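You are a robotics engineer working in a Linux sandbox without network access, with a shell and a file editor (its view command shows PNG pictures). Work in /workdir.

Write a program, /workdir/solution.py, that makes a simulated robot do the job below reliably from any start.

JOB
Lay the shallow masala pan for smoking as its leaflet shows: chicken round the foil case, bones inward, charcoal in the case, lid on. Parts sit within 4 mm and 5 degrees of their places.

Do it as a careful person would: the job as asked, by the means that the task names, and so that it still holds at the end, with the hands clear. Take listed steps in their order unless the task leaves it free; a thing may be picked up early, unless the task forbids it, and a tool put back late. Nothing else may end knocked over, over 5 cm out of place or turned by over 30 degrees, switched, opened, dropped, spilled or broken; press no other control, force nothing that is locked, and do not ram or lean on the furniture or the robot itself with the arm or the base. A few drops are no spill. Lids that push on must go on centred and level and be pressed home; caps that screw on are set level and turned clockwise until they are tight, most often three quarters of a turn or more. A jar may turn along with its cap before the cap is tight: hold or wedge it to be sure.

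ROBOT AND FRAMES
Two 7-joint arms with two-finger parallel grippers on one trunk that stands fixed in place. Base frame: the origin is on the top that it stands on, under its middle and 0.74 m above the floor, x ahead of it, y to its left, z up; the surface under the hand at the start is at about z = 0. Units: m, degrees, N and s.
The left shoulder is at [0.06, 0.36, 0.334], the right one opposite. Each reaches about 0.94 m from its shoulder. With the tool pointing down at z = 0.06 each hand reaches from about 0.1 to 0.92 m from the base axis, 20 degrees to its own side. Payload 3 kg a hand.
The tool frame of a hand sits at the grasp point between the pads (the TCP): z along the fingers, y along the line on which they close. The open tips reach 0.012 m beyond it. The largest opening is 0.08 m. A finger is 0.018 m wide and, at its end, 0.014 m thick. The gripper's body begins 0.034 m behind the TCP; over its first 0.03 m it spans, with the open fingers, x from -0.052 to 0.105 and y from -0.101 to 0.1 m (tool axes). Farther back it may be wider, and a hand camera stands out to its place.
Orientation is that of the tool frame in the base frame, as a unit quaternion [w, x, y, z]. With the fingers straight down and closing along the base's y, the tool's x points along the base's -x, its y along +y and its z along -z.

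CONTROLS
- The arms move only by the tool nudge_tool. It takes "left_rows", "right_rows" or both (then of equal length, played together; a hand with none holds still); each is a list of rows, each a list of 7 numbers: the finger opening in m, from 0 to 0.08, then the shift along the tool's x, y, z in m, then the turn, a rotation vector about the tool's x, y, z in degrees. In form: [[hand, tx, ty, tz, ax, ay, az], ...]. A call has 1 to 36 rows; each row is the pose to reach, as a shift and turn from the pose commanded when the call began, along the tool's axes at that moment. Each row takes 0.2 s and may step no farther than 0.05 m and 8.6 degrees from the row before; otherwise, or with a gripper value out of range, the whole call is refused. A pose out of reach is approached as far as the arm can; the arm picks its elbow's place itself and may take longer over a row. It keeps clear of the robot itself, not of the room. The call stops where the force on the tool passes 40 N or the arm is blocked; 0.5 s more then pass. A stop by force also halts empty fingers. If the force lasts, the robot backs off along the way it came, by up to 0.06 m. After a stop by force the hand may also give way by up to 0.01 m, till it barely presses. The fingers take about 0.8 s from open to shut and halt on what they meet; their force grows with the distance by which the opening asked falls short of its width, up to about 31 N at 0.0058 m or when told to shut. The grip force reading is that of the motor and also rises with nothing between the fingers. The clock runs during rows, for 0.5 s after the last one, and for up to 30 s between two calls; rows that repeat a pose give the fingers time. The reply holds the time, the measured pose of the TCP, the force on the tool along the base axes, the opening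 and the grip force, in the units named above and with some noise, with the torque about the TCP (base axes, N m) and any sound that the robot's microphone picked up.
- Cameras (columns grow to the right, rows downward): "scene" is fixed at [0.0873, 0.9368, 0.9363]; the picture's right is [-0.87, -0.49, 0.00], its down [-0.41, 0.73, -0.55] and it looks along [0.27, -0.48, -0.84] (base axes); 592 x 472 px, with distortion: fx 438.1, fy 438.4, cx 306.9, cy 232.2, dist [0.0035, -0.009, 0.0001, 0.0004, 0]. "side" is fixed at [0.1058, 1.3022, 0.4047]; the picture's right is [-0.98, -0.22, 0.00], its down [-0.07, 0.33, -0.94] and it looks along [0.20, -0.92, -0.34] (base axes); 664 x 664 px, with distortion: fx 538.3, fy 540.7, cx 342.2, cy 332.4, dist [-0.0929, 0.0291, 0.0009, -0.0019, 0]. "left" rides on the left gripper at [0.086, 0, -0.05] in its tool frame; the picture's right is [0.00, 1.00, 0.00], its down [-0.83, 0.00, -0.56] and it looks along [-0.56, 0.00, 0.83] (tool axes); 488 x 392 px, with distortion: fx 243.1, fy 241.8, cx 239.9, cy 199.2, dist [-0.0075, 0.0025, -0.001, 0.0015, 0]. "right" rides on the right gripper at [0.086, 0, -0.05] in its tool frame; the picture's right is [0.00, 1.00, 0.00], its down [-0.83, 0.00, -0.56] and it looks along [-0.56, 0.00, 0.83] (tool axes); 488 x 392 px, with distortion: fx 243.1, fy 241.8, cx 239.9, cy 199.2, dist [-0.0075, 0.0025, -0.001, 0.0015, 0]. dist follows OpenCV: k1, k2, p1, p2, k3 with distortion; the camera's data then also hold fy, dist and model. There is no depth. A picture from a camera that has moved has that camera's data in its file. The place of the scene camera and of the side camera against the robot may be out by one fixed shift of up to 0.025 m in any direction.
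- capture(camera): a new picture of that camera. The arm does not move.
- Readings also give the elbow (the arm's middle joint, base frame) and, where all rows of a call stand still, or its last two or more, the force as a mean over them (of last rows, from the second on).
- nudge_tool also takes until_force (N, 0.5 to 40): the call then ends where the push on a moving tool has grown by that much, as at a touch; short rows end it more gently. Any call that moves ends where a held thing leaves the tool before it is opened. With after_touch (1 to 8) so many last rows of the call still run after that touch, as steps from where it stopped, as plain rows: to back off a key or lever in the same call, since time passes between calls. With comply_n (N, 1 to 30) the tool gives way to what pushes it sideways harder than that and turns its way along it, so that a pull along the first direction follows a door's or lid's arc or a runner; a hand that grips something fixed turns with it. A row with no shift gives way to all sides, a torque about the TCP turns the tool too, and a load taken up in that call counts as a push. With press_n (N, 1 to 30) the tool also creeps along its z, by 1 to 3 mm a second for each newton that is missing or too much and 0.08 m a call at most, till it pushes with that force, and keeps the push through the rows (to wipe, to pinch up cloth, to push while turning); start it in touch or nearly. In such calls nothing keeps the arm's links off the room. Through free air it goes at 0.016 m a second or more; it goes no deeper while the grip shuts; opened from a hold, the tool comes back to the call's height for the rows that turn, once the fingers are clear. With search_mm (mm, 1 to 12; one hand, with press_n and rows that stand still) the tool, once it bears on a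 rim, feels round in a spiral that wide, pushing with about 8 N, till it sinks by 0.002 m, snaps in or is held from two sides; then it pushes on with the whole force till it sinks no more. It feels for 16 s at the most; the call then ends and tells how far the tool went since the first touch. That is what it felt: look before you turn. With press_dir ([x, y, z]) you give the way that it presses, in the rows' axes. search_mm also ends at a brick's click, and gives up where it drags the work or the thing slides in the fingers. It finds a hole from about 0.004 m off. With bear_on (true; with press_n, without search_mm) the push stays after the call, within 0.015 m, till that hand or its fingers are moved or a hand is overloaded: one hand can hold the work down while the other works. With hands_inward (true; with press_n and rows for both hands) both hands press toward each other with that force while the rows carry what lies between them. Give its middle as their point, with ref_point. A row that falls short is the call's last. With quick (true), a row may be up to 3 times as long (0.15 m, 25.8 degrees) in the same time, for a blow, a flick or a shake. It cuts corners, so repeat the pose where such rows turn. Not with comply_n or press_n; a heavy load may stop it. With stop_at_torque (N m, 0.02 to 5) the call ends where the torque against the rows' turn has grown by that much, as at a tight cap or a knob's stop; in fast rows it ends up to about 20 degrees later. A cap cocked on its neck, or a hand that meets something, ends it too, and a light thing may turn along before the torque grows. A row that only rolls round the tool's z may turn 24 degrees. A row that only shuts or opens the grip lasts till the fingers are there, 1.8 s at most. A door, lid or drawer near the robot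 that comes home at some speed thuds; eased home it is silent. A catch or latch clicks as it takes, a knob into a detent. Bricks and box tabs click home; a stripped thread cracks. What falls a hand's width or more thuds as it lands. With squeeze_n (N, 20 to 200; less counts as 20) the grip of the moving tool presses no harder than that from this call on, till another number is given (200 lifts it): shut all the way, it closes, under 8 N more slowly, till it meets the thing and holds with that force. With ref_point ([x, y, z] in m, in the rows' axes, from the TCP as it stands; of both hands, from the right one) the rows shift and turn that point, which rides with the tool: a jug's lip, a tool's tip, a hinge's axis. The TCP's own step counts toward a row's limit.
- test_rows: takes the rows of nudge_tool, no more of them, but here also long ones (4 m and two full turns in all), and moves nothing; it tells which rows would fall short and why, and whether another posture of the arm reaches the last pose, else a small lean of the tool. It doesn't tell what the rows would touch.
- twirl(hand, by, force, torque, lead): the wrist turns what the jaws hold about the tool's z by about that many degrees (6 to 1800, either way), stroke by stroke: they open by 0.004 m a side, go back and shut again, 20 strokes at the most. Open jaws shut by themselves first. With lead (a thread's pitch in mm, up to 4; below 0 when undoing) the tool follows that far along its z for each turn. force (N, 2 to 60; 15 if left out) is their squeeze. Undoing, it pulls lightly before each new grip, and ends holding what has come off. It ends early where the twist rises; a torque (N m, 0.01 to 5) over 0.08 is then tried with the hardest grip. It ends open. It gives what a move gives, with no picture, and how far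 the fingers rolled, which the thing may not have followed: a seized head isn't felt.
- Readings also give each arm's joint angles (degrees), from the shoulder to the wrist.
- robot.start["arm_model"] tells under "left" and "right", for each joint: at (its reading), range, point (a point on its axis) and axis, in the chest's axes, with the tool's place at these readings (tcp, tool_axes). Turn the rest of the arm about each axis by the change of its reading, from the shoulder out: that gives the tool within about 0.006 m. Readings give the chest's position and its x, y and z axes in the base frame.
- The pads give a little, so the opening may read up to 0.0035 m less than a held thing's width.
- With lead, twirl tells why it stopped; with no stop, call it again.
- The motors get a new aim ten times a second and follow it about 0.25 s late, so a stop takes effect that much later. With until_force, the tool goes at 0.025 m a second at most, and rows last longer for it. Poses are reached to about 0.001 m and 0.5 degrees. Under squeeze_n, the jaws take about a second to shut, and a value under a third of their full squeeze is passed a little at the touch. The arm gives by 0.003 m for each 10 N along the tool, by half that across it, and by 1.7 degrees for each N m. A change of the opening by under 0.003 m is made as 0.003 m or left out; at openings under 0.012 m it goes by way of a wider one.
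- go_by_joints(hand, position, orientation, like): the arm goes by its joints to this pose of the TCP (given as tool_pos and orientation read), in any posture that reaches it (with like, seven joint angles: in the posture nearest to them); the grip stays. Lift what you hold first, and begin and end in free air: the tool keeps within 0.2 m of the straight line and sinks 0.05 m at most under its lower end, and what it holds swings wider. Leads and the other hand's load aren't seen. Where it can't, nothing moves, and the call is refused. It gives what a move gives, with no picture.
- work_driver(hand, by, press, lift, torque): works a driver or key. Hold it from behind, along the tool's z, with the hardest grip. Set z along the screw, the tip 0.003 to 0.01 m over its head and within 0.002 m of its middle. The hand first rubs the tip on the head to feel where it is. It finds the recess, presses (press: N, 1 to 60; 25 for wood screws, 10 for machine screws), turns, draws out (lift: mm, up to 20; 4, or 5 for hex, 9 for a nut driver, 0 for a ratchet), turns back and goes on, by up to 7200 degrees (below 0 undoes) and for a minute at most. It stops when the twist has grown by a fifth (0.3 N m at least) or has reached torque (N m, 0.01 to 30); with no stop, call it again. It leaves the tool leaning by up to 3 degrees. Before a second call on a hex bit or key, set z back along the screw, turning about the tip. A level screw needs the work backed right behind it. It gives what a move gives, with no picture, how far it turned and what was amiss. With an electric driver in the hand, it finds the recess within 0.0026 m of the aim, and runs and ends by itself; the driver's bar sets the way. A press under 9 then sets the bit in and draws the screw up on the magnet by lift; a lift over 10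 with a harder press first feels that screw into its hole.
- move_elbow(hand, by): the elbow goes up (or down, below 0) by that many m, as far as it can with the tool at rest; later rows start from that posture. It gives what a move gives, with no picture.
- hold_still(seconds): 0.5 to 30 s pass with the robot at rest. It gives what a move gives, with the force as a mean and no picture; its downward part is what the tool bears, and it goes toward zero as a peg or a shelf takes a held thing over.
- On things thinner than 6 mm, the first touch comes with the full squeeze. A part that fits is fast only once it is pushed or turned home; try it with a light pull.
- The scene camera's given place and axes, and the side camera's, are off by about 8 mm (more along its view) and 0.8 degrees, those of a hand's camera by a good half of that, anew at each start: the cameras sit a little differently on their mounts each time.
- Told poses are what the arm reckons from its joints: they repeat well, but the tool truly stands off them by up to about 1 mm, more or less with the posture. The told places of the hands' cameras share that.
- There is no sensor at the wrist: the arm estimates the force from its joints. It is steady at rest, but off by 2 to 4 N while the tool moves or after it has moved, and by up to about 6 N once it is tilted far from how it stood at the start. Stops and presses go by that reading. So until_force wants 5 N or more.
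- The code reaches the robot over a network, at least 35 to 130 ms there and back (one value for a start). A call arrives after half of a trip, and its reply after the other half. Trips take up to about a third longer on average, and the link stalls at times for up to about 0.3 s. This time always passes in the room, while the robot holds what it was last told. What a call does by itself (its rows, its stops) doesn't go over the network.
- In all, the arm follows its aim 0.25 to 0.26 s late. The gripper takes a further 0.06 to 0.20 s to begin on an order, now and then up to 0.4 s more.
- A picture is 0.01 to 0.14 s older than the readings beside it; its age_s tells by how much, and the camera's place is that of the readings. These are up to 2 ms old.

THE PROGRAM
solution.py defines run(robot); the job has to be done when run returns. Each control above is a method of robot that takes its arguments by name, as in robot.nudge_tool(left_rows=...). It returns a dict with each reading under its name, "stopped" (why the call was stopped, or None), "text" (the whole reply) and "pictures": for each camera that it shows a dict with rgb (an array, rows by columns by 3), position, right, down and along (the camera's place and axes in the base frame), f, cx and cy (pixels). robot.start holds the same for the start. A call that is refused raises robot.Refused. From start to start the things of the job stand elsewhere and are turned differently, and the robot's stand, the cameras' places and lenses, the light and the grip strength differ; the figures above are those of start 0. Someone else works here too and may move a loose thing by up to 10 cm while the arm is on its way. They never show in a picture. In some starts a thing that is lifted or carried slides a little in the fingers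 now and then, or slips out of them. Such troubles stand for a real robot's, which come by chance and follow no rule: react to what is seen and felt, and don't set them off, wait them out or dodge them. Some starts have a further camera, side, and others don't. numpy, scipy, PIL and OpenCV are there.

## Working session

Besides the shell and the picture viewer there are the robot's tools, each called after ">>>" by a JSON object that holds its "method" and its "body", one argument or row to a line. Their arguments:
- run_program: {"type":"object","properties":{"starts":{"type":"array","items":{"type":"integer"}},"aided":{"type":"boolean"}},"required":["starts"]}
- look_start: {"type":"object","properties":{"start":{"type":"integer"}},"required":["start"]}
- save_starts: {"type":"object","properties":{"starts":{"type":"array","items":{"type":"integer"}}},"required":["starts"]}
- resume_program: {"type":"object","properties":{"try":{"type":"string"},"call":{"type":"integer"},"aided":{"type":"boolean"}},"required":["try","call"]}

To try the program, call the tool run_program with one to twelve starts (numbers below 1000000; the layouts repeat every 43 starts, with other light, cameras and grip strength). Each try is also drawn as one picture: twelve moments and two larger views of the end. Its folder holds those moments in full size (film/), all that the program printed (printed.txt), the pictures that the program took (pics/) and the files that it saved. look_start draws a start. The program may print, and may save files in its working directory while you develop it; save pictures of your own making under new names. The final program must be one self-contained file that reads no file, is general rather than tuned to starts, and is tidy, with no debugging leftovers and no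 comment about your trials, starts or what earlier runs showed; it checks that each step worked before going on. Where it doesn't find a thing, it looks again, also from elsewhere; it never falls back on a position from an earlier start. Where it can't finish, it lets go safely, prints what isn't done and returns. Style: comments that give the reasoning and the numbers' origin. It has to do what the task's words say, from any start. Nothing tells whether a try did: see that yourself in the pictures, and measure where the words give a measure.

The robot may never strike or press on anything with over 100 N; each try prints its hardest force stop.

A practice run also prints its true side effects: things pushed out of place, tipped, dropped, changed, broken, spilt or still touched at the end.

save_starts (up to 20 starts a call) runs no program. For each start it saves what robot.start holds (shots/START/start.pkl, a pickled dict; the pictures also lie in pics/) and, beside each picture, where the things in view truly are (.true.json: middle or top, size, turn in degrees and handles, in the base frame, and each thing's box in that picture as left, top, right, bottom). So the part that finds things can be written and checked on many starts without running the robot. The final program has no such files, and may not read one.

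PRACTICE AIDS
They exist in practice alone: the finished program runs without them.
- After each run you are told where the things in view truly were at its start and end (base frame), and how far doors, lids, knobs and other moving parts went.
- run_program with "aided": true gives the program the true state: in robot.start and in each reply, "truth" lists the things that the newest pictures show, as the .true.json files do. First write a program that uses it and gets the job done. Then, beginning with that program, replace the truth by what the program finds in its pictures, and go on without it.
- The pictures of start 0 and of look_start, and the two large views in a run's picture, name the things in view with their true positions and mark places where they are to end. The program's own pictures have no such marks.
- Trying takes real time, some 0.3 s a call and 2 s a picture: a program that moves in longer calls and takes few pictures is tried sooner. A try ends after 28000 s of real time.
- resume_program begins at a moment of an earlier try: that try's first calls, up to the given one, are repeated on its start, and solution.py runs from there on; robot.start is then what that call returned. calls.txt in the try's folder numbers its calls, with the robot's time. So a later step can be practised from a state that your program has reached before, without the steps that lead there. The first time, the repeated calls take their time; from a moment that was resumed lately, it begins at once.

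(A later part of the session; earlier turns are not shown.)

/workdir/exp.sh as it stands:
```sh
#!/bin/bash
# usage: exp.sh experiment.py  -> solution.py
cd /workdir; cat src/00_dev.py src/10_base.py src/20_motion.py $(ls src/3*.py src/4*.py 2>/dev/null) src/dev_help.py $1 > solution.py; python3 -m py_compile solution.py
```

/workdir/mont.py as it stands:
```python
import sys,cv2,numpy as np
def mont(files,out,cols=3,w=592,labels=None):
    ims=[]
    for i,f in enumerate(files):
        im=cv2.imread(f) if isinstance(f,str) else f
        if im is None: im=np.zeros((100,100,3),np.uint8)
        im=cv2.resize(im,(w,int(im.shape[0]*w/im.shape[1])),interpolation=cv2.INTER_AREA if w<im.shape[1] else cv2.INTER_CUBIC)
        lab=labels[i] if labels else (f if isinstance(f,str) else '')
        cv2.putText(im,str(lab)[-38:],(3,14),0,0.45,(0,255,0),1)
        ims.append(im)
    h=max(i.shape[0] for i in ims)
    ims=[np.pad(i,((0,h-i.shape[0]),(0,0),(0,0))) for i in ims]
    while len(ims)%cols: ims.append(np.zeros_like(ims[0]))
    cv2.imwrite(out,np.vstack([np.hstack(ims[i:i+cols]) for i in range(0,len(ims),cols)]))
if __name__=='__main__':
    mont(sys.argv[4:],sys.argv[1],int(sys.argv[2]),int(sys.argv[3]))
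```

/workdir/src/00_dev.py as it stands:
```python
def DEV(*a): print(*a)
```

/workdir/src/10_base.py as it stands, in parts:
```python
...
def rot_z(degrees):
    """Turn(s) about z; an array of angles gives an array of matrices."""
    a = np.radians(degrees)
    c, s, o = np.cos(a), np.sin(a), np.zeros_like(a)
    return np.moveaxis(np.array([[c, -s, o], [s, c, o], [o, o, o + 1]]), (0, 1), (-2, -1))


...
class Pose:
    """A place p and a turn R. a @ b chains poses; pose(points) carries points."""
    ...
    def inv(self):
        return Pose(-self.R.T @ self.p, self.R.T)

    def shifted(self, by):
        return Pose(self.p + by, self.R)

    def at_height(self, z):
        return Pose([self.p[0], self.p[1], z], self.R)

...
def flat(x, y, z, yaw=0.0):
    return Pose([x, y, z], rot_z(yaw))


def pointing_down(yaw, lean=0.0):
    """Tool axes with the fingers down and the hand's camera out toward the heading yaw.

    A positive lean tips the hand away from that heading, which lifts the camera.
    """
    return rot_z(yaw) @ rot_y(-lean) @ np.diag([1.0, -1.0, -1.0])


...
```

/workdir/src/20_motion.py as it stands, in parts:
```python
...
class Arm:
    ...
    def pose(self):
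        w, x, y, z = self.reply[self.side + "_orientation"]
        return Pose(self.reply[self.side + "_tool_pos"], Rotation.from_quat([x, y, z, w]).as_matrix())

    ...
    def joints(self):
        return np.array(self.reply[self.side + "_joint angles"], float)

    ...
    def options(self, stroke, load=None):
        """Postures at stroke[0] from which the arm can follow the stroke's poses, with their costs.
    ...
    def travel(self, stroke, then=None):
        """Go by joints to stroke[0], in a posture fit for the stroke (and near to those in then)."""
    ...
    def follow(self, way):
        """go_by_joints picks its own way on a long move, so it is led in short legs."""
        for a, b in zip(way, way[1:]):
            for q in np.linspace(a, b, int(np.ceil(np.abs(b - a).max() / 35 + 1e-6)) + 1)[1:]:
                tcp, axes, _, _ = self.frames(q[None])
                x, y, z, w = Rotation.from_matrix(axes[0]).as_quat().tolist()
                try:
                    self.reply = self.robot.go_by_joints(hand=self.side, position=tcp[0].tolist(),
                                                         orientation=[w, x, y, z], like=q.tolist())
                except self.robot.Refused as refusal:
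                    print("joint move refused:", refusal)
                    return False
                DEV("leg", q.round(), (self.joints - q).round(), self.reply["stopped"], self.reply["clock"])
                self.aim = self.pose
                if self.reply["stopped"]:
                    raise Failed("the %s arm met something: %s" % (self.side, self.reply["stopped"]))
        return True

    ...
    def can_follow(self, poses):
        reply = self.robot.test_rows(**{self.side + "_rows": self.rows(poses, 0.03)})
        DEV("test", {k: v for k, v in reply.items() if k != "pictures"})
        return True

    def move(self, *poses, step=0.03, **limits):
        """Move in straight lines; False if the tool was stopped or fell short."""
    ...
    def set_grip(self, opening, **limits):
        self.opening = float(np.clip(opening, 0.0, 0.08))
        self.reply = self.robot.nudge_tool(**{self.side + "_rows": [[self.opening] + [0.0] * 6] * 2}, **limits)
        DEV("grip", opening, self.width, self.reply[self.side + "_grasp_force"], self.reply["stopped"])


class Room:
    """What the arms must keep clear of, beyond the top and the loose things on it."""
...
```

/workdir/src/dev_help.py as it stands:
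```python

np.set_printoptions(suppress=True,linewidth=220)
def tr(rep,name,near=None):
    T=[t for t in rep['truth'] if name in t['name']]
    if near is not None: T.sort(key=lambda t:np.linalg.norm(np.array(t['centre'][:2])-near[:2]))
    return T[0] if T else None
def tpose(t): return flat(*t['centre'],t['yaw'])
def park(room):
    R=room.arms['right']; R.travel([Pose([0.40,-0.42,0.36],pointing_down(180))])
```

```bash
cd /workdir; python3 - <<'E'
s=open('src/20_motion.py').read()
s=s.replace('''        DEV("test", {k: v for k, v in reply.items() if k != "pictures"})
        return True
''','''        DEV("test", reply["text"][:300])
        return "every row is in reach" in reply["text"]
''')
open('src/20_motion.py','w').write(s)
E
cat > e2.py <<'E'
import pickle
LOG=[]
def snap(robot,L,tag,name=None,near=None):
    r=robot.capture(camera='left'); L.reply=r
    LOG.append((tag,{k:v for k,v in r.items()}))
    if name:
        t=tr(r,name,near if near is not None else L.pose.p)
        if t:
            rel=Pose(L.pose.p,rot_z(L.pose.yaw)).inv()(t['centre'])
            print('SNAP',tag,t['centre'],t['yaw'],t['tilt'],t['foot_top_z'],'rel',(rel*1000).round(1),round((t['yaw']-L.pose.yaw+180)%360-180,1),'w',L.width)
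    return r
def run(robot):
    try: work(robot)
    finally: pickle.dump(LOG,open('log.pkl','wb'))
def into(L,g):
    away=(g.p-L.shoulder)*[1,1,0]; away/=np.linalg.norm(away)
    sts=[[g.at_height(0.115),g.at_height(0.07),g],[g.at_height(0.115).shifted(0.05*away),g.at_height(0.07),g]]
    return min(sts,key=lambda st:L.options(st)[1].min(initial=np.inf)+(0 if st is sts[0] else 10))
def work(robot):
    room=Room(robot); L=room.arms['left']; S=robot.start
    lf=tr(S,'smoking'); room.leaflet=flat(*lf['centre'][:2],0,lf['yaw']+90)@flat(-0.0965,0,0)
    park(room)
    p=tr(S,'masala'); pan=flat(*p['centre'][:2],0,(p['yaw']+90)%180-90)
    c=np.array(tr(S,'case')['centre'])
    g=Pose([c[0],c[1],0.024],pointing_down(180))
    L.travel([g.at_height(0.12),g]); snap(robot,L,'case hover','case'); L.move(g); L.set_grip(0,squeeze_n=20); snap(robot,L,'case held','case')
    L.move(g.at_height(0.13)); snap(robot,L,'case up','case')
    g=Pose([*pan.p[:2],0.032],pointing_down(180))
    L.travel([g.at_height(0.13),g]); snap(robot,L,'case over','case'); L.move(g.at_height(0.04)); L.move(g,step=0.002); L.set_grip(0.075); L.move(g.at_height(0.13)); snap(robot,L,'case set','case')
    drums=sorted([t for t in S['truth'] if 'drum' in t['name']],key=lambda t:t['centre'][0])
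    chunks=sorted([t for t in S['truth'] if 'thigh' in t['name']],key=lambda t:t['centre'][0])
    jobs=list(zip(drums,(10,130,250,50,170,290),[0.075]*6))+list(zip(chunks,(90,210,330),[0.083]*3))
    for i,(t,a,r) in enumerate(jobs):
        name='drum' if i<6 else 'thigh'; lean=35 if i<6 else 40
        grip=Pose([0.075-r,0,0.008],pointing_down(0,lean))
        P=tpose(t)
        if name=='thigh':
            g=P@Pose([0,0,0.004],pointing_down(90)); L.set_grip(0.066)
            L.travel([g.at_height(0.11),g]); snap(robot,L,f'{i} pre hover',name); L.move(g); L.set_grip(0,squeeze_n=20); snap(robot,L,f'{i} pre held',name)
            g2=g.shifted(P.R@[0,0.09,0.0005])
            L.move(g.at_height(0.05),g2.at_height(0.05),g2); L.set_grip(0.066); L.move(g2.at_height(0.11)); rr=snap(robot,L,f'{i} pre set',name)
            P=tpose(tr(rr,name,g2.p))
        g=P@grip; L.set_grip(0.05 if i<6 else 0.056)
        L.travel([g.at_height(0.11),g]); snap(robot,L,f'{i} hover',name); L.move(g.at_height(0.06)); snap(robot,L,f'{i} low',name)
        L.move(g,step=0.01); snap(robot,L,f'{i} round',name)
        L.set_grip(0,squeeze_n=20); snap(robot,L,f'{i} held',name)
        L.move(g.at_height(0.125)); snap(robot,L,f'{i} up',name)
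        goal=pan@Pose(rot_z(a)@[r,0,P.p[2]+0.004],rot_z(a)); g=goal@grip
        st=into(L,g); L.load=np.array([[*(grip.inv()([x,0,0])),0.017] for x in (-0.025,0,0.022)])
        L.travel(st); snap(robot,L,f'{i} over',name); L.move(st[1],g.shifted([0,0,0.012])); snap(robot,L,f'{i} near',name)
        L.move(g,step=0.003); snap(robot,L,f'{i} down',name)
        L.set_grip(L.width+0.008); L.load=np.zeros((0,4)); snap(robot,L,f'{i} open',name)
        L.move(st[1],step=0.015); snap(robot,L,f'{i} off',name,goal.p); L.move(st[0]); rr=snap(robot,L,f'{i} set',name,goal.p)
        t=tr(rr,name,goal.p); print('RESULT',i,a,(goal.inv()(t['centre'])*1000).round(1),round((t['yaw']-goal.yaw+180)%360-180,1),t['tilt'])
    for yaw,dx in ((180,0.0),(180,0.06),(90,0.0)):
        L.travel([Pose([pan.p[0]+dx+(0.04 if yaw==180 else 0),pan.p[1]-(0.04 if yaw==90 else 0),0.18],pointing_down(yaw,25))]); snap(robot,L,'pan')
E
./exp.sh e2.py
```

```text
(no output)
```

>>> {"method": "run_program", "body": {
  "starts": [1],
  "aided": true
}}

```text
start 1: the program crashed; ended at 11 s after 8 calls; force stops 0; side effects: none; picture: runs/009_start1/film.png
truly, at the start (base frame, m): shallow masala pan middle [0.303, 0.458, 0.038], turned -1.0 degrees; marinated drumstick middle [0.227, 0.814, 0.019], turned -2.0 degrees; marinated drumstick middle [0.229, 0.746, 0.019], turned -2.0 degrees; marinated thigh chunk middle [0.23, 0.678, 0.02], turned -2.0 degrees; marinated drumstick middle [0.325, 0.817, 0.019], turned 2.0 degrees; marinated drumstick middle [0.327, 0.749, 0.019], turned 2.0 degrees; marinated thigh chunk middle [0.328, 0.681, 0.02], turned 2.0 degrees; marinated drumstick middle [0.423, 0.82, 0.019], turned 6.0 degrees; marinated drumstick middle [0.425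, 0.752, 0.019], turned 6.0 degrees; marinated thigh chunk middle [0.426, 0.684, 0.02], turned 6.0 degrees; pleated foil case middle [0.49, 0.121, 0.015], turned -113.0 degrees; charcoal chunk middle [0.509, 0.343, 0.012], turned 102.0 degrees; domed pan lid middle [0.304, 0.179, 0.029], turned -88.0 degrees; green tikka cube middle [0.446, -0.055, 0.026], turned -83.0 degrees; smoking leaflet middle [0.627, 0.653, 0.133], turned -89.0 degrees; green tikka cube middle [0.446, -0.125, 0.026], turned -97.0 degrees
truly, at the end (base frame, m): shallow masala pan middle [0.303, 0.458, 0.038], turned -1.0 degrees; marinated drumstick middle [0.227, 0.814, 0.019], turned -2.0 degrees; marinated drumstick middle [0.229, 0.746, 0.019], turned -2.0 degrees; marinated thigh chunk middle [0.23, 0.678, 0.02], turned -2.0 degrees; marinated drumstick middle [0.325, 0.817, 0.019], turned 2.0 degrees; marinated drumstick middle [0.327, 0.749, 0.019], turned 2.0 degrees; marinated thigh chunk middle [0.328, 0.681, 0.02], turned 2.0 degrees; marinated drumstick middle [0.423, 0.82, 0.019], turned 6.0 degrees; marinated drumstick middle [0.425, 0.752, 0.019], turned 6.0 degrees; marinated thigh chunk middle [0.426, 0.684, 0.02], turned 6.0 degrees; pleated foil case middle [0.49, 0.121, 0.015], turned -113.0 degrees; charcoal chunk middle [0.509, 0.343, 0.012], turned 102.0 degrees; domed pan lid middle [0.304, 0.179, 0.029], turned -88.0 degrees; green tikka cube middle [0.446, -0.055, 0.026], turned -83.0 degrees; orange tikka cube middle [0.379, -0.055, 0.026], turned -97.0 degrees; green tikka cube middle [0.446, -0.125, 0.026], turned -97.0 degrees
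leg [ 13.  -7.  -1. 119.  -3.  68.  14.] [ 2.  0. -2. -0.  0. -0.  0.] None 2.5
leg [ -2. -38.  -7. 150.  -4.  68.  -6.] [ 0. -0.  0.  0.  0. -0.  0.] None 4.2
move [ 0.4  -0.42  0.36] [ 0.2 -0.9 -0.1] 0.1 [ -2. -38.  -7. 150.  -4.  68.  -6.] [0.9, 1.2, -1.2] 0.0799 None
leg [  2. -10.   1. 146.  -1.  43.   4.] [-0.  0.  0. -0.  0.  0. -0.] None 8.1
leg [ 26.  12.   3. 139.  -1.  29.  30.] [-0. -0.  0.  0. -0.  0.  0.] None 9.6
move [0.49  0.121 0.12 ] [ 1.2 -0.3 -0.3] 0.3 [ 26.  12.   3. 139.  -1.  28.  30.] [1.4, 0.4, -2.5] 0.0799 None
test every row is in reach
Traceback (most recent call last):
  File "solution.py", line 414, in run
    try: work(robot)
         ~~~~^^^^^^^
  File "solution.py", line 427, in work
    L.travel([g.at_height(0.12),g]); snap(robot,L,'case hover','case'); L.move(g); L.set_grip(0,squeeze_n=20); snap(robot,L,'case held','case')
                                     ~~~~^^^^^^^^^^^^^^^^^^^^^^^^^^^^^
  File "solution.py", line 408, in snap
    t=tr(r,name,near if near is not None else L.pose.p)
                                              ^^^^^^
  File "solution.py", line 139, in pose
    w, x, y, z = self.reply[self.side + "_orientation"]
                 ~~~~~~~~~~^^^^^^^^^^^^^^^^^^^^^^^^^^^^
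KeyError: 'left_orientation'
```

```bash
cd /workdir; sed -i "s/r=robot.capture(camera='left'); L.reply=r/r=robot.capture(camera='left')/; s/LOG.append((tag,{k:v for k,v in r.items()}))/LOG.append((tag,dict({k:v for k,v in L.reply.items()},**r)))/" e2.py; ./exp.sh e2.py
```

```text
(no output)
```

>>> {"method": "run_program", "body": {
  "starts": [1],
  "aided": true
}}

```text
start 1: the program crashed; ended at 46 s after 42 calls; force stops 0; side effects: dum chicken is still touched; picture: runs/010_start1/film.png
truly, at the start (base frame, m): shallow masala pan middle [0.303, 0.458, 0.038], turned -1.0 degrees; marinated drumstick middle [0.227, 0.814, 0.019], turned -2.0 degrees; marinated drumstick middle [0.229, 0.746, 0.019], turned -2.0 degrees; marinated thigh chunk middle [0.23, 0.678, 0.02], turned -2.0 degrees; marinated drumstick middle [0.325, 0.817, 0.019], turned 2.0 degrees; marinated drumstick middle [0.327, 0.749, 0.019], turned 2.0 degrees; marinated thigh chunk middle [0.328, 0.681, 0.02], turned 2.0 degrees; marinated drumstick middle [0.423, 0.82, 0.019], turned 6.0 degrees; marinated drumstick middle [0.425, 0.752, 0.019], turned 6.0 degrees; marinated thigh chunk middle [0.426, 0.684, 0.02], turned 6.0 degrees; pleated foil case middle [0.49, 0.121, 0.015], turned -113.0 degrees; charcoal chunk middle [0.509, 0.343, 0.012], turned 102.0 degrees; domed pan lid middle [0.304, 0.179, 0.029], turned -88.0 degrees; green tikka cube middle [0.446, -0.055, 0.026], turned -83.0 degrees; smoking leaflet middle [0.627, 0.653, 0.133], turned -89.0 degrees; green tikka cube middle [0.446, -0.125, 0.026], turned -97.0 degrees
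truly, at the end (base frame, m): shallow masala pan middle [0.303, 0.458, 0.038], turned -1.0 degrees; marinated drumstick middle [0.228, 0.813, 0.116], turned -2.0 degrees; marinated drumstick middle [0.229, 0.746, 0.019], turned -2.0 degrees; marinated thigh chunk middle [0.23, 0.678, 0.02], turned -2.0 degrees; marinated drumstick middle [0.325, 0.817, 0.019], turned 2.0 degrees; marinated drumstick middle [0.327, 0.749, 0.019], turned 2.0 degrees; marinated thigh chunk middle [0.328, 0.681, 0.02], turned 2.0 degrees; marinated drumstick middle [0.423, 0.82, 0.019], turned 6.0 degrees; marinated drumstick middle [0.425, 0.752, 0.019], turned 6.0 degrees; marinated thigh chunk middle [0.426, 0.684, 0.02], turned 6.0 degrees; pleated foil case middle [0.303, 0.457, 0.023], turned -113.0 degrees; charcoal chunk middle [0.509, 0.343, 0.012], turned 102.0 degrees; domed pan lid middle [0.304, 0.179, 0.029], turned -88.0 degrees; steel chicken tray middle [0.326, 0.747, 0.006], turned -88.0 degrees; kebab stand leaflet middle [0.634, -0.38, 0.133], turned -90.0 degrees; iron drip dish middle [0.335, -0.36, 0.014], turned -90.0 degrees
  9.   22.  -46.  159. -109.  -17.   75.] [-0.4, -1.0, -1.3] 0.0619 None
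move [0.303 0.458 0.032] [ 0.1 -0.6  0.7] 0.5 [   2.   21.  -40.  160. -104.  -14.   68.] [0.9, 0.1, -1.8] 0.0619 None
grip 0.075 0.0749 0.0 None
move [0.303 0.458 0.13 ] [-0.1 -0.3  0.4] 0.5 [  54.   20.  -88.  154. -138.  -32.  109.] [0.2, 1.7, -2.4] 0.0749 None
SNAP case set [0.303, 0.457, 0.023] -113.0 0 [0.008, 0.037] rel [  -0.1    0.7 -107.4] 67.0 w 0.0749
grip 0.05 0.05 0.0 None
leg [  47.    4.  -94.  151. -108.  -19.  107.] [ 0.  2. -0.  1.  3. -2. -3.] None 32.9
leg [  40.  -12. -101.  149.  -78.   -7.  105.] [-0. -0.  0.  1.  3. -0. -4.] None 34.4
leg [  34.  -29. -107.  146.  -48.    6.  104.] [ 0.  1. -0.  1.  3. -1. -3.] None 36.1
leg [  27.  -45. -113.  144.  -17.   19.  102.] [ 1.  1. -0.  0.  3. -0. -2.] None 37.7
move [0.227 0.814 0.11 ] [-0.1 -0.1  0.3] 0.4 [  28.  -44. -113.  144.  -14.   19.   99.] [0.4, -0.3, -1.0] 0.05 None
test every row is in reach
SNAP 0 hover [0.227, 0.814, 0.019] -2.0 0 [0.004, 0.035] rel [  0.1   0.1 -91.3] 0.5 w 0.05
move [0.227 0.814 0.06 ] [ 0.3  0.4 -0.6] 0.6 [  36.  -48. -123.  142.  -16.   13.   97.] [0.0, -0.3, -2.0] 0.05 None
SNAP 0 low [0.227, 0.814, 0.019] -2.0 0 [0.004, 0.035] rel [ -0.3  -0.4 -40.4] 0.7 w 0.05
move [0.227 0.814 0.027] [ 0.2  0.6 -0.9] 0.6 [  41.  -51. -129.  140.  -17.   10.   96.] [-1.7, -1.5, -2.0] 0.0497 None
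SNAP 0 round [0.227, 0.814, 0.019] -2.0 0 [0.004, 0.035] rel [-0.2 -0.6 -7.1] 0.7 w 0.0497
grip 0 0.0281 18.2 None
SNAP 0 held [0.228, 0.814, 0.02] -3.0 5 [0.003, 0.037] rel [ 0.6 -0.9 -7.6] -0.4 w 0.0281
move [0.227 0.814 0.125] [ 0.3 -0.3 -0.4] 0.5 [  25.  -43. -110.  144.  -13.   20.  100.] [0.2, -0.7, -1.1] 0.0274 None
SNAP 0 up [0.228, 0.813, 0.116] -2.0 8 [0.099, 0.134] rel [ 0.7 -0.7 -8.6] 0.5 w 0.0274
Traceback (most recent call last):
  File "solution.py", line 414, in run
    try: work(robot)
         ~~~~^^^^^^^
  File "solution.py", line 451, in work
    L.travel(st); snap(robot,L,f'{i} over',name); L.move(st[1],g.shifted([0,0,0.012])); snap(robot,L,f'{i} near',name)
    ~~~~~~~~^^^^
  File "solution.py", line 316, in travel
    raise Failed("the %s arm finds no way to %s" % (self.side, stroke[-1].p.round(3)))
<run_path>.Failed: the left arm finds no way to [0.377 0.47  0.031]
```

```bash
cd /workdir; sed -i "s/at_height(0.115)/at_height(0.12)/g" e2.py; ./exp.sh e2.py; python3 mont.py v/a.png 3 600 $(ls runs/010_start1/pics/*_left.png | tail -9)
```

```text
(no output)
```

View /workdir/v/a.png

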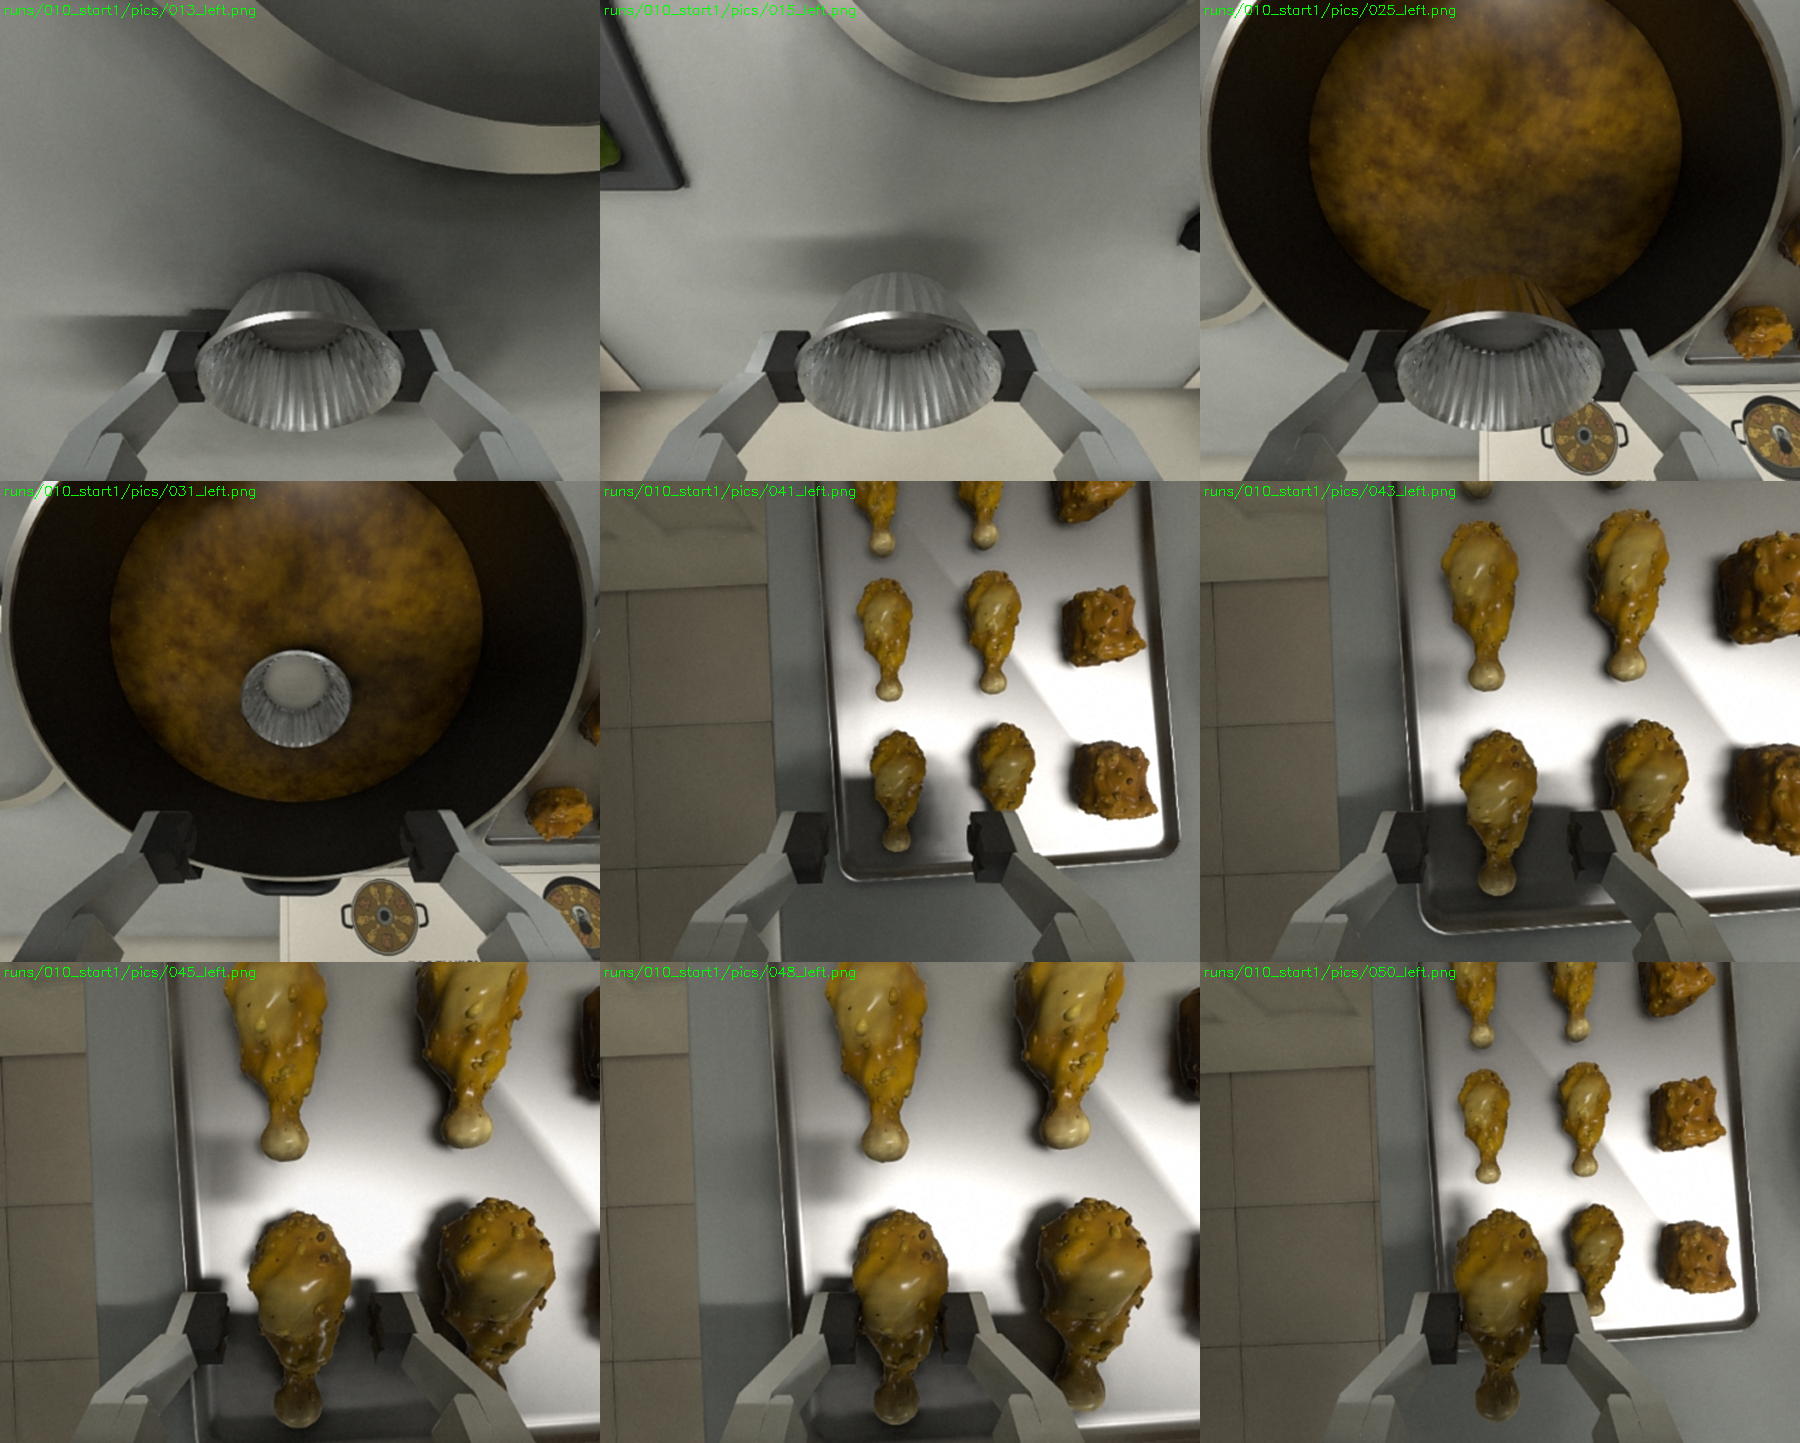

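>>> {"method": "run_program", "body": {
  "starts": [1],
  "aided": true
}}

```text
start 1: the program crashed; ended at 270 s after 267 calls; force stops 0; side effects: dum chicken is still touched; picture: runs/011_start1/film.png
truly, at the start (base frame, m): shallow masala pan middle [0.303, 0.458, 0.038], turned -1.0 degrees; marinated drumstick middle [0.227, 0.814, 0.019], turned -2.0 degrees; marinated drumstick middle [0.229, 0.746, 0.019], turned -2.0 degrees; marinated thigh chunk middle [0.23, 0.678, 0.02], turned -2.0 degrees; marinated drumstick middle [0.325, 0.817, 0.019], turned 2.0 degrees; marinated drumstick middle [0.327, 0.749, 0.019], turned 2.0 degrees; marinated thigh chunk middle [0.328, 0.681, 0.02], turned 2.0 degrees; marinated drumstick middle [0.423, 0.82, 0.019], turned 6.0 degrees; marinated drumstick middle [0.425, 0.752, 0.019], turned 6.0 degrees; marinated thigh chunk middle [0.426, 0.684, 0.02], turned 6.0 degrees; pleated foil case middle [0.49, 0.121, 0.015], turned -113.0 degrees; charcoal chunk middle [0.509, 0.343, 0.012], turned 102.0 degrees; domed pan lid middle [0.304, 0.179, 0.029], turned -88.0 degrees; green tikka cube middle [0.446, -0.055, 0.026], turned -83.0 degrees; smoking leaflet middle [0.627, 0.653, 0.133], turned -89.0 degrees; green tikka cube middle [0.446, -0.125, 0.026], turned -97.0 degrees
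truly, at the end (base frame, m): shallow masala pan middle [0.304, 0.458, 0.038], turned -2.0 degrees; marinated drumstick middle [0.38, 0.472, 0.023], turned 13.0 degrees; marinated drumstick middle [0.24, 0.802, 0.019], turned 8.0 degrees; marinated thigh chunk middle [0.384, 0.644, 0.343], turned -28.0 degrees; marinated drumstick middle [0.329, 0.818, 0.019], turned -1.0 degrees; marinated drumstick middle [0.352, 0.515, 0.023], turned 49.0 degrees; marinated thigh chunk middle [0.328, 0.681, 0.02], turned 2.0 degrees; marinated drumstick middle [0.229, 0.471, 0.023], turned 168.0 degrees; marinated drumstick middle [0.33, 0.388, 0.023], turned -71.0 degrees; marinated thigh chunk middle [0.426, 0.684, 0.02], turned 6.0 degrees; pleated foil case middle [0.304, 0.459, 0.023], turned -113.0 degrees; charcoal chunk middle [0.509, 0.343, 0.012], turned 102.0 degrees; domed pan lid middle [0.304, 0.179, 0.029], turned -88.0 degrees; kebab stand leaflet middle [0.634, -0.38, 0.133], turned -90.0 degrees; iron drip dish middle [0.335, -0.36, 0.014], turned -90.0 degrees; smoking leaflet middle [0.627, 0.653, 0.133], turned -89.0 degrees
truly, parts that move: light switch rocker turns from -7 (shut) to 7 (open) degrees: 7 at the start, 7 to 7 on the way, 7 at the end
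8.  -27.   19.   69.] [ 0.  1.  0.  0.  4. -1. -3.] None 251.3
leg [  19.  -48. -110.  151.  -19.   17.   99.] [ 0.  1.  0.  1.  4. -1. -3.] None 252.9
move [0.226  0.7694 0.11  ] [-0.   0.2  0.6] 0.2 [  19.  -47. -110.  152.  -15.   16.   96.] [0.1, -1.0, -4.1] 0.0558 None
test every row is in reach
SNAP 6 hover [0.234, 0.769, 0.02] -3.0 0 [0.004, 0.036] rel [  8.   -0.2 -90.6] 0.1 w 0.0558
move [0.226  0.7694 0.06  ] [0.3 1.  0.3] 0.2 [  28.  -51. -120.  149.  -16.   11.   93.] [0.7, -1.7, -0.1] 0.0558 None
SNAP 6 low [0.234, 0.769, 0.02] -3.0 0 [0.004, 0.036] rel [  7.8  -1.  -40.3] 0.2 w 0.0558
move [0.226  0.7694 0.028 ] [0.2 1.5 8.2] 1.5 [  32.  -53. -125.  148.  -17.    7.   90.] [2.3, -4.8, 23.6] 0.0554 None
SNAP 6 round [0.234, 0.769, 0.02] -3.0 0 [0.004, 0.036] rel [  7.9  -1.3 -16.2] 1.5 w 0.0554
grip 0 0.0353 17.6 None
SNAP 6 held [0.233, 0.773, 0.02] -2.0 0 [0.004, 0.036] rel [  7.7   1.  -16. ] 2.8 w 0.0353
move [0.226  0.7694 0.125 ] [ 0.3  1.4 -7.3] 1.7 [  19.  -46. -108.  151.  -13.   19.   97.] [0.4, -1.5, -0.9] 0.0349 None
SNAP 6 up [0.234, 0.77, 0.102] -2.0 3 [0.084, 0.119] rel [  7.7  -0.5 -15.7] -0.1 w 0.0349
leg [  26.  -23. -102.  149.  -43.    9.   89.] [-0.  1.  1.  0.  4. -1. -3.] None 262.6
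joint move refused: it found no way there; nothing moved
joint move refused: it found no way there; nothing moved
leg [  7. -25. -87. 160. -44.  -2.  96.] [-1.  0.  1.  1.  5. -0. -4.] None 264.3
leg [-11. -28. -72. 170. -49. -13. 105.] [-0. -2.  2.  1.  8.  1. -7.] None 265.7
leg [-31. -32. -38. 167. -69. -13.  94.] [ 1. -1. -0.  1.  4.  0. -4.] None 267.4
joint move refused: it found no way there; nothing moved
leg [-55. -33.  -5. 165. -77. -12.  72.] [-0.  0.  0. -1. -2. -0.  2.] None 270.1
joint move refused: it found no way there; nothing moved
Traceback (most recent call last):
  File "solution.py", line 414, in run
    try: work(robot)
         ~~~~^^^^^^^
  File "solution.py", line 451, in work
    L.travel(st); snap(robot,L,f'{i} over',name); L.move(st[1],g.shifted([0,0,0.012])); snap(robot,L,f'{i} near',name)
    ~~~~~~~~^^^^
  File "solution.py", line 316, in travel
    raise Failed("the %s arm finds no way to %s" % (self.side, stroke[-1].p.round(3)))
<run_path>.Failed: the left arm finds no way to [0.304 0.533 0.032]
```

```bash
cd /workdir; grep -E "^(SNAP|RESULT|joint|test [^e])" runs/011_start1/printed.txt | cut -c1-150
```

```text
SNAP case hover [0.49, 0.121, 0.015] -113.0 0 [0.0, 0.029] rel [   0.2    0.1 -104.7] 67.0 w 0.0799
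SNAP case held [0.49, 0.121, 0.015] -113.0 0 [0.0, 0.029] rel [ 0.5  0.1 -8.3] 67.0 w 0.0626
SNAP case up [0.489, 0.122, 0.121] -113.0 0 [0.107, 0.136] rel [ 0.4 -0.5 -9.1] 67.1 w 0.0626
SNAP case over [0.303, 0.458, 0.122] -112.0 0 [0.107, 0.136] rel [ 0.6 -0.4 -8. ] 67.7 w 0.0626
SNAP case set [0.303, 0.458, 0.023] -112.0 0 [0.008, 0.037] rel [   0.3   -0.3 -107. ] 67.7 w 0.0745
SNAP 0 hover [0.227, 0.814, 0.019] -2.0 0 [0.004, 0.035] rel [ -0.2  -0.8 -91. ] -0.2 w 0.0497
SNAP 0 low [0.227, 0.814, 0.019] -2.0 0 [0.004, 0.035] rel [ -0.3  -0.8 -40.4] -0.2 w 0.0497
SNAP 0 round [0.227, 0.814, 0.019] -2.0 0 [0.004, 0.035] rel [ 0.  -0.3 -7.3] -0.3 w 0.0497
SNAP 0 held [0.228, 0.814, 0.02] -2.0 5 [0.003, 0.037] rel [ 0.6 -0.5 -8.3] -0.2 w 0.0281
SNAP 0 up [0.228, 0.813, 0.115] 1.0 11 [0.096, 0.133] rel [ 0.7 -1.4 -9.5] 2.7 w 0.0266
SNAP 0 over [0.426, 0.485, 0.11] 11.0 11 [0.091, 0.128] rel [ 1.4 -1.5 -9.8] 2.0 w 0.0266
SNAP 0 near [0.382, 0.469, 0.033] 15.0 19 [0.005, 0.062] rel [  7.4  -2.1 -10.3] 5.7 w 0.0256
SNAP 0 down [0.381, 0.469, 0.025] 14.0 12 [0.005, 0.044] rel [ 6.5 -2.1 -7.7] 4.6 w 0.0256
SNAP 0 open [0.38, 0.472, 0.023] 14.0 0 [0.008, 0.039] rel [ 6.4  1.  -9.6] 4.6 w 0.0335
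SNAP 0 off [0.38, 0.472, 0.023] 14.0 0 [0.008, 0.039] rel [  0.8   3.1 -45.4] 5.1 w 0.0335
SNAP 0 set [0.38, 0.472, 0.023] 14.0 0 [0.008, 0.039] rel [-46.1  -7.5 -97.5] 5.1 w 0.0335
RESULT 0 10 [3.2 1.8 0. ] 5.0 0
SNAP 1 hover [0.229, 0.746, 0.019] -2.0 0 [0.004, 0.035] rel [ -0.    0.5 -91. ] 0.1 w 0.0497
SNAP 1 low [0.229, 0.746, 0.019] -2.0 0 [0.004, 0.035] rel [  0.3   0.5 -40.6] 0.3 w 0.0497
SNAP 1 round [0.229, 0.746, 0.019] -2.0 0 [0.004, 0.035] rel [ 1.1  0.  -8.5] 0.1 w 0.0497
SNAP 1 held [0.23, 0.746, 0.02] -3.0 3 [0.003, 0.036] rel [ 2.2 -0.4 -8.3] -0.9 w 0.027
SNAP 1 up [0.233, 0.746, 0.019] -6.0 0 [0.004, 0.035] rel [  4.9  -0.1 -48.6] -4.1 w 0.0097
SNAP 1 over [0.38, 0.472, 0.023] 14.0 0 [0.008, 0.039] rel [-112.7  -17.3  -96.7] -115.2 w 0.0
SNAP 1 near [0.38, 0.472, 0.023] 14.0 0 [0.008, 0.039] rel [-112.6  -68.   -19.5] -115.2 w 0.0
SNAP 1 down [0.38, 0.472, 0.023] 14.0 0 [0.008, 0.039] rel [-112.7  -67.5   -8.2] -115.2 w 0.0
SNAP 1 open [0.38, 0.472, 0.023] 14.0 0 [0.008, 0.039] rel [-112.7  -67.5   -8.2] -115.2 w 0.0079
SNAP 1 off [0.38, 0.472, 0.023] 14.0 0 [0.008, 0.039] rel [-112.7  -68.3  -46.6] -115.1 w 0.0079
SNAP 1 set [0.38, 0.472, 0.023] 14.0 0 [0.008, 0.039] rel [-112.8  -17.5  -97.6] -115.2 w 0.0079
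RESULT 1 130 [-112.6  -68.7    0. ] -115.0 0
SNAP 2 hover [0.325, 0.817, 0.019] 2.0 0 [0.004, 0.035] rel [  0.6  -0.6 -90.7] -0.0 w 0.0497
SNAP 2 low [0.325, 0.817, 0.019] 2.0 0 [0.004, 0.035] rel [  1.2  -0.1 -40.7] -0.0 w 0.0497
SNAP 2 round [0.325, 0.817, 0.019] 2.0 0 [0.004, 0.035] rel [ 0.9 -0.5 -8.3] -0.0 w 0.0497
SNAP 2 held [0.327, 0.817, 0.02] 0.0 3 [0.003, 0.036] rel [ 2.9 -1.  -8.3] -2.0 w 0.0274
SNAP 2 up [0.329, 0.818, 0.019] -1.0 0 [0.004, 0.035] rel [  4.8   0.3 -50.3] -3.1 w 0.0072
SNAP 2 over [0.38, 0.472, 0.023] 14.0 0 [0.008, 0.039] rel [-92.1  23.2 -97.7] 125.0 w 0.0
SNAP 2 near [0.38, 0.472, 0.023] 14.0 0 [0.008, 0.039] rel [-115.5   67.6  -20. ] 124.9 w 0.0
SNAP 2 down [0.38, 0.472, 0.023] 14.0 0 [0.008, 0.039] rel [-116.    67.3   -8.3] 124.9 w 0.0
SNAP 2 open [0.38, 0.472, 0.023] 14.0 0 [0.008, 0.039] rel [-116.    67.3   -8.3] 124.9 w 0.0079
SNAP 2 off [0.38, 0.472, 0.023] 14.0 0 [0.008, 0.039] rel [-115.1   67.3  -46.6] 124.9 w 0.0079
SNAP 2 set [0.38, 0.472, 0.023] 14.0 0 [0.008, 0.039] rel [-92.   23.4 -97.1] 124.9 w 0.0079
RESULT 2 250 [-115.7   66.9    0. ] 125.0 0
SNAP 3 hover [0.327, 0.749, 0.019] 2.0 0 [0.004, 0.035] rel [  0.1  -0.1 -90.7] -0.3 w 0.0497
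SNAP 3 low [0.327, 0.749, 0.019] 2.0 0 [0.004, 0.035] rel [  0.7   0.3 -41.4] -0.2 w 0.0497
SNAP 3 round [0.327, 0.749, 0.019] 2.0 0 [0.004, 0.035] rel [ 0.5 -0.1 -7.9] -0.2 w 0.0497
SNAP 3 held [0.327, 0.748, 0.02] 1.0 2 [0.004, 0.035] rel [ 0.6 -0.6 -7.9] -1.1 w 0.0284
SNAP 3 up [0.328, 0.747, 0.116] 2.0 7 [0.099, 0.133] rel [ 1.3 -1.8 -9.9] -0.1 w 0.0274
SNAP 3 over [0.355, 0.514, 0.11] 49.0 7 [0.093, 0.128] rel [  1.3  -1.7 -10.1] -0.2 w 0.0274
SNAP 3 near [0.354, 0.514, 0.033] 49.0 7 [0.015, 0.05] rel [ 1.2 -1.7 -9.8] -0.2 w 0.0274
SNAP 3 down [0.354, 0.514, 0.024] 49.0 6 [0.007, 0.041] rel [ 0.9 -2.  -9.7] -0.4 w 0.0274
SNAP 3 open [0.353, 0.515, 0.023] 49.0 0 [0.008, 0.039] rel [  1.1  -0.5 -10.7] -0.4 w 0.0353
SNAP 3 off [0.353, 0.515, 0.023] 49.0 0 [0.008, 0.039] rel [  1.5  -0.4 -46.3] -0.0 w 0.0353
SNAP 3 set [0.353, 0.515, 0.023] 49.0 0 [0.008, 0.039] rel [  1.    0.2 -96.1] -0.0 w 0.0353
RESULT 3 50 [ 0.8 -0.3  0. ] 0.0 0
SNAP 4 hover [0.423, 0.82, 0.019] 6.0 0 [0.004, 0.035] rel [ -0.2   0.3 -90.5] 0.0 w 0.05
SNAP 4 low [0.423, 0.82, 0.019] 6.0 0 [0.004, 0.035] rel [ -0.4  -0.3 -40.5] -0.1 w 0.05
SNAP 4 round [0.423, 0.82, 0.019] 6.0 0 [0.004, 0.035] rel [-0.6  0.2 -7.7] 0.1 w 0.05
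SNAP 4 held [0.424, 0.82, 0.02] 5.0 4 [0.003, 0.036] rel [ 0.3 -0.1 -7.8] -1.0 w 0.0281
SNAP 4 up [0.424, 0.818, 0.116] 6.0 7 [0.099, 0.133] rel [ 0.8 -1.  -8.7] 0.0 w 0.0274
SNAP 4 over [0.271, 0.5, 0.11] 169.0 7 [0.093, 0.127] rel [ 0.7 -1.4 -9.2] 0.2 w 0.0274
SNAP 4 near [0.229, 0.472, 0.033] 169.0 7 [0.015, 0.05] rel [ 0.6 -0.6 -9.4] -0.3 w 0.0274
SNAP 4 down [0.229, 0.473, 0.024] 169.0 7 [0.007, 0.041] rel [ 0.7 -1.8 -9.1] -0.4 w 0.0274
SNAP 4 open [0.229, 0.471, 0.023] 168.0 0 [0.008, 0.039] rel [  0.4   0.2 -10.1] -1.4 w 0.0353
SNAP 4 off [0.229, 0.471, 0.023] 168.0 0 [0.008, 0.039] rel [  0.9   0.4 -46.5] -1.3 w 0.0353
SNAP 4 set [0.229, 0.471, 0.023] 168.0 0 [0.008, 0.039] rel [ 36.7  35.3 -96.6] -1.2 w 0.0353
RESULT 4 170 [0.1 1.4 0. ] -1.0 0
SNAP 5 hover [0.425, 0.752, 0.019] 6.0 0 [0.004, 0.035] rel [  0.7   0.6 -91.2] 0.2 w 0.0504
SNAP 5 low [0.425, 0.752, 0.019] 6.0 0 [0.004, 0.035] rel [ -0.4   0.4 -41.1] 0.2 w 0.0504
SNAP 5 round [0.425, 0.752, 0.019] 6.0 0 [0.004, 0.035] rel [-0.2  0.2 -7.8] 0.2 w 0.0504
SNAP 5 held [0.426, 0.751, 0.02] 5.0 4 [0.003, 0.036] rel [ 0.8 -0.6 -7.8] -1.4 w 0.0284
SNAP 5 up [0.426, 0.75, 0.116] 7.0 7 [0.098, 0.133] rel [ 0.9 -1.  -8.8] 0.7 w 0.0274
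SNAP 5 over [0.328, 0.387, 0.111] -71.0 8 [0.094, 0.129] rel [ 0.4 -0.4 -8.8] 0.5 w 0.0274
SNAP 5 near [0.327, 0.387, 0.034] -71.0 8 [0.017, 0.052] rel [ 0.2 -0.8 -8.8] 0.5 w 0.0274
SNAP 5 down [0.327, 0.387, 0.024] -71.0 8 [0.006, 0.042] rel [ 0.8 -1.3 -8.9] 0.4 w 0.0274
SNAP 5 open [0.33, 0.388, 0.023] -71.0 0 [0.008, 0.039] rel [ 0.8  1.7 -9.9] 0.4 w 0.0356
SNAP 5 off [0.33, 0.388, 0.023] -71.0 0 [0.008, 0.039] rel [  0.3   2.5 -47.3] 0.5 w 0.0356
SNAP 5 set [0.33, 0.388, 0.023] -71.0 0 [0.008, 0.039] rel [  0.3   2.3 -97.7] 0.3 w 0.0356
RESULT 5 290 [-0.   2.7  0. ] 0.0 0
SNAP 6 pre hover [0.23, 0.678, 0.02] -2.0 0 [0.004, 0.036] rel [  0.   -0.1 -89.9] -89.7 w 0.0666
SNAP 6 pre held [0.23, 0.678, 0.02] -3.0 0 [0.004, 0.036] rel [ 0.8 -0.1 -3.5] -90.9 w 0.045
SNAP 6 pre set [0.234, 0.769, 0.02] -3.0 0 [0.004, 0.036] rel [  1.4  -1.5 -89.7] -90.9 w 0.0659
SNAP 6 hover [0.234, 0.769, 0.02] -3.0 0 [0.004, 0.036] rel [  8.   -0.2 -90.6] 0.1 w 0.0558
SNAP 6 low [0.234, 0.769, 0.02] -3.0 0 [0.004, 0.036] rel [  7.8  -1.  -40.3] 0.2 w 0.0558
SNAP 6 round [0.234, 0.769, 0.02] -3.0 0 [0.004, 0.036] rel [  7.9  -1.3 -16.2] 1.5 w 0.0554
SNAP 6 held [0.233, 0.773, 0.02] -2.0 0 [0.004, 0.036] rel [  7.7   1.  -16. ] 2.8 w 0.0353
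SNAP 6 up [0.234, 0.77, 0.102] -2.0 3 [0.084, 0.119] rel [  7.7  -0.5 -15.7] -0.1 w 0.0349
joint move refused: it found no way there; nothing moved
joint move refused: it found no way there; nothing moved
joint move refused: it found no way there; nothing moved
joint move refused: it found no way there; nothing moved
```

```bash
cd /workdir; python3 - <<'E'
s=open('src/20_motion.py').read()
s=s.replace('''                    print("joint move refused:", refusal)
''','''                    print("joint move refused:", refusal)
                    DEV("REFUSED", self.joints.round().tolist(), q.round().tolist())
''')
open('src/20_motion.py','w').write(s)
s=open('e2.py').read()
open('src/dev_help.py','a').write(s[:s.index('def into')])
E
cat > e3.py <<'E'
def work(robot):
    room=Room(robot); L=room.arms['left']; S=robot.start
    lf=tr(S,'smoking'); room.leaflet=flat(*lf['centre'][:2],0,lf['yaw']+90)@flat(-0.0965,0,0)
    drums=sorted([t for t in S['truth'] if 'drum' in t['name']],key=lambda t:t['centre'][0])
    tests=[(0.003,0.002,35),(0.003,0.002,35),(0.000,0.002,35),(0.006,0.002,40),(0.003,0.004,35),(0.016,0.004,35),(0.0,0.001,40),(-0.003,0.002,35),(0.003,0.0,35),(-0.025,0.002,35),(0.003,0.002,35),(0.006,0.004,40)]
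    cur=[np.array(t['centre']) for t in drums]; rr=S
    for i,(x0,z0,lean) in enumerate(tests):
        P=tpose(tr(rr,'drum',cur[i%6])); print('TEST',x0,z0,lean,P.p,P.yaw)
        g=P@Pose([x0,0,z0],pointing_down(0,lean)); L.set_grip(0.044)
        if i==0: L.travel([g.at_height(0.11),g])
        else: L.move(g.at_height(0.08))
        L.move(g.at_height(0.05)); L.move(g,step=0.008); print('FORCE',L.reply['left_ft_force'],(L.pose.p-g.p).round(4))
        L.set_grip(0,squeeze_n=20); snap(robot,L,f'{i} held','drum')
        L.move(g.at_height(0.07)); snap(robot,L,f'{i} up','drum')
        L.move(g.shifted([0,0,0.012])); L.move(g.shifted([0,0,0.0005]),step=0.003)
        L.set_grip(L.width+0.009); L.move(g.at_height(0.08),step=0.015); rr=snap(robot,L,f'{i} set','drum',P.p)
        t=tr(rr,'drum',P.p); print('RESULT',(P.inv()(t['centre'])*1000).round(1),t['yaw']-P.yaw)
E
./exp.sh e3.py
```

```text
(no output)
```

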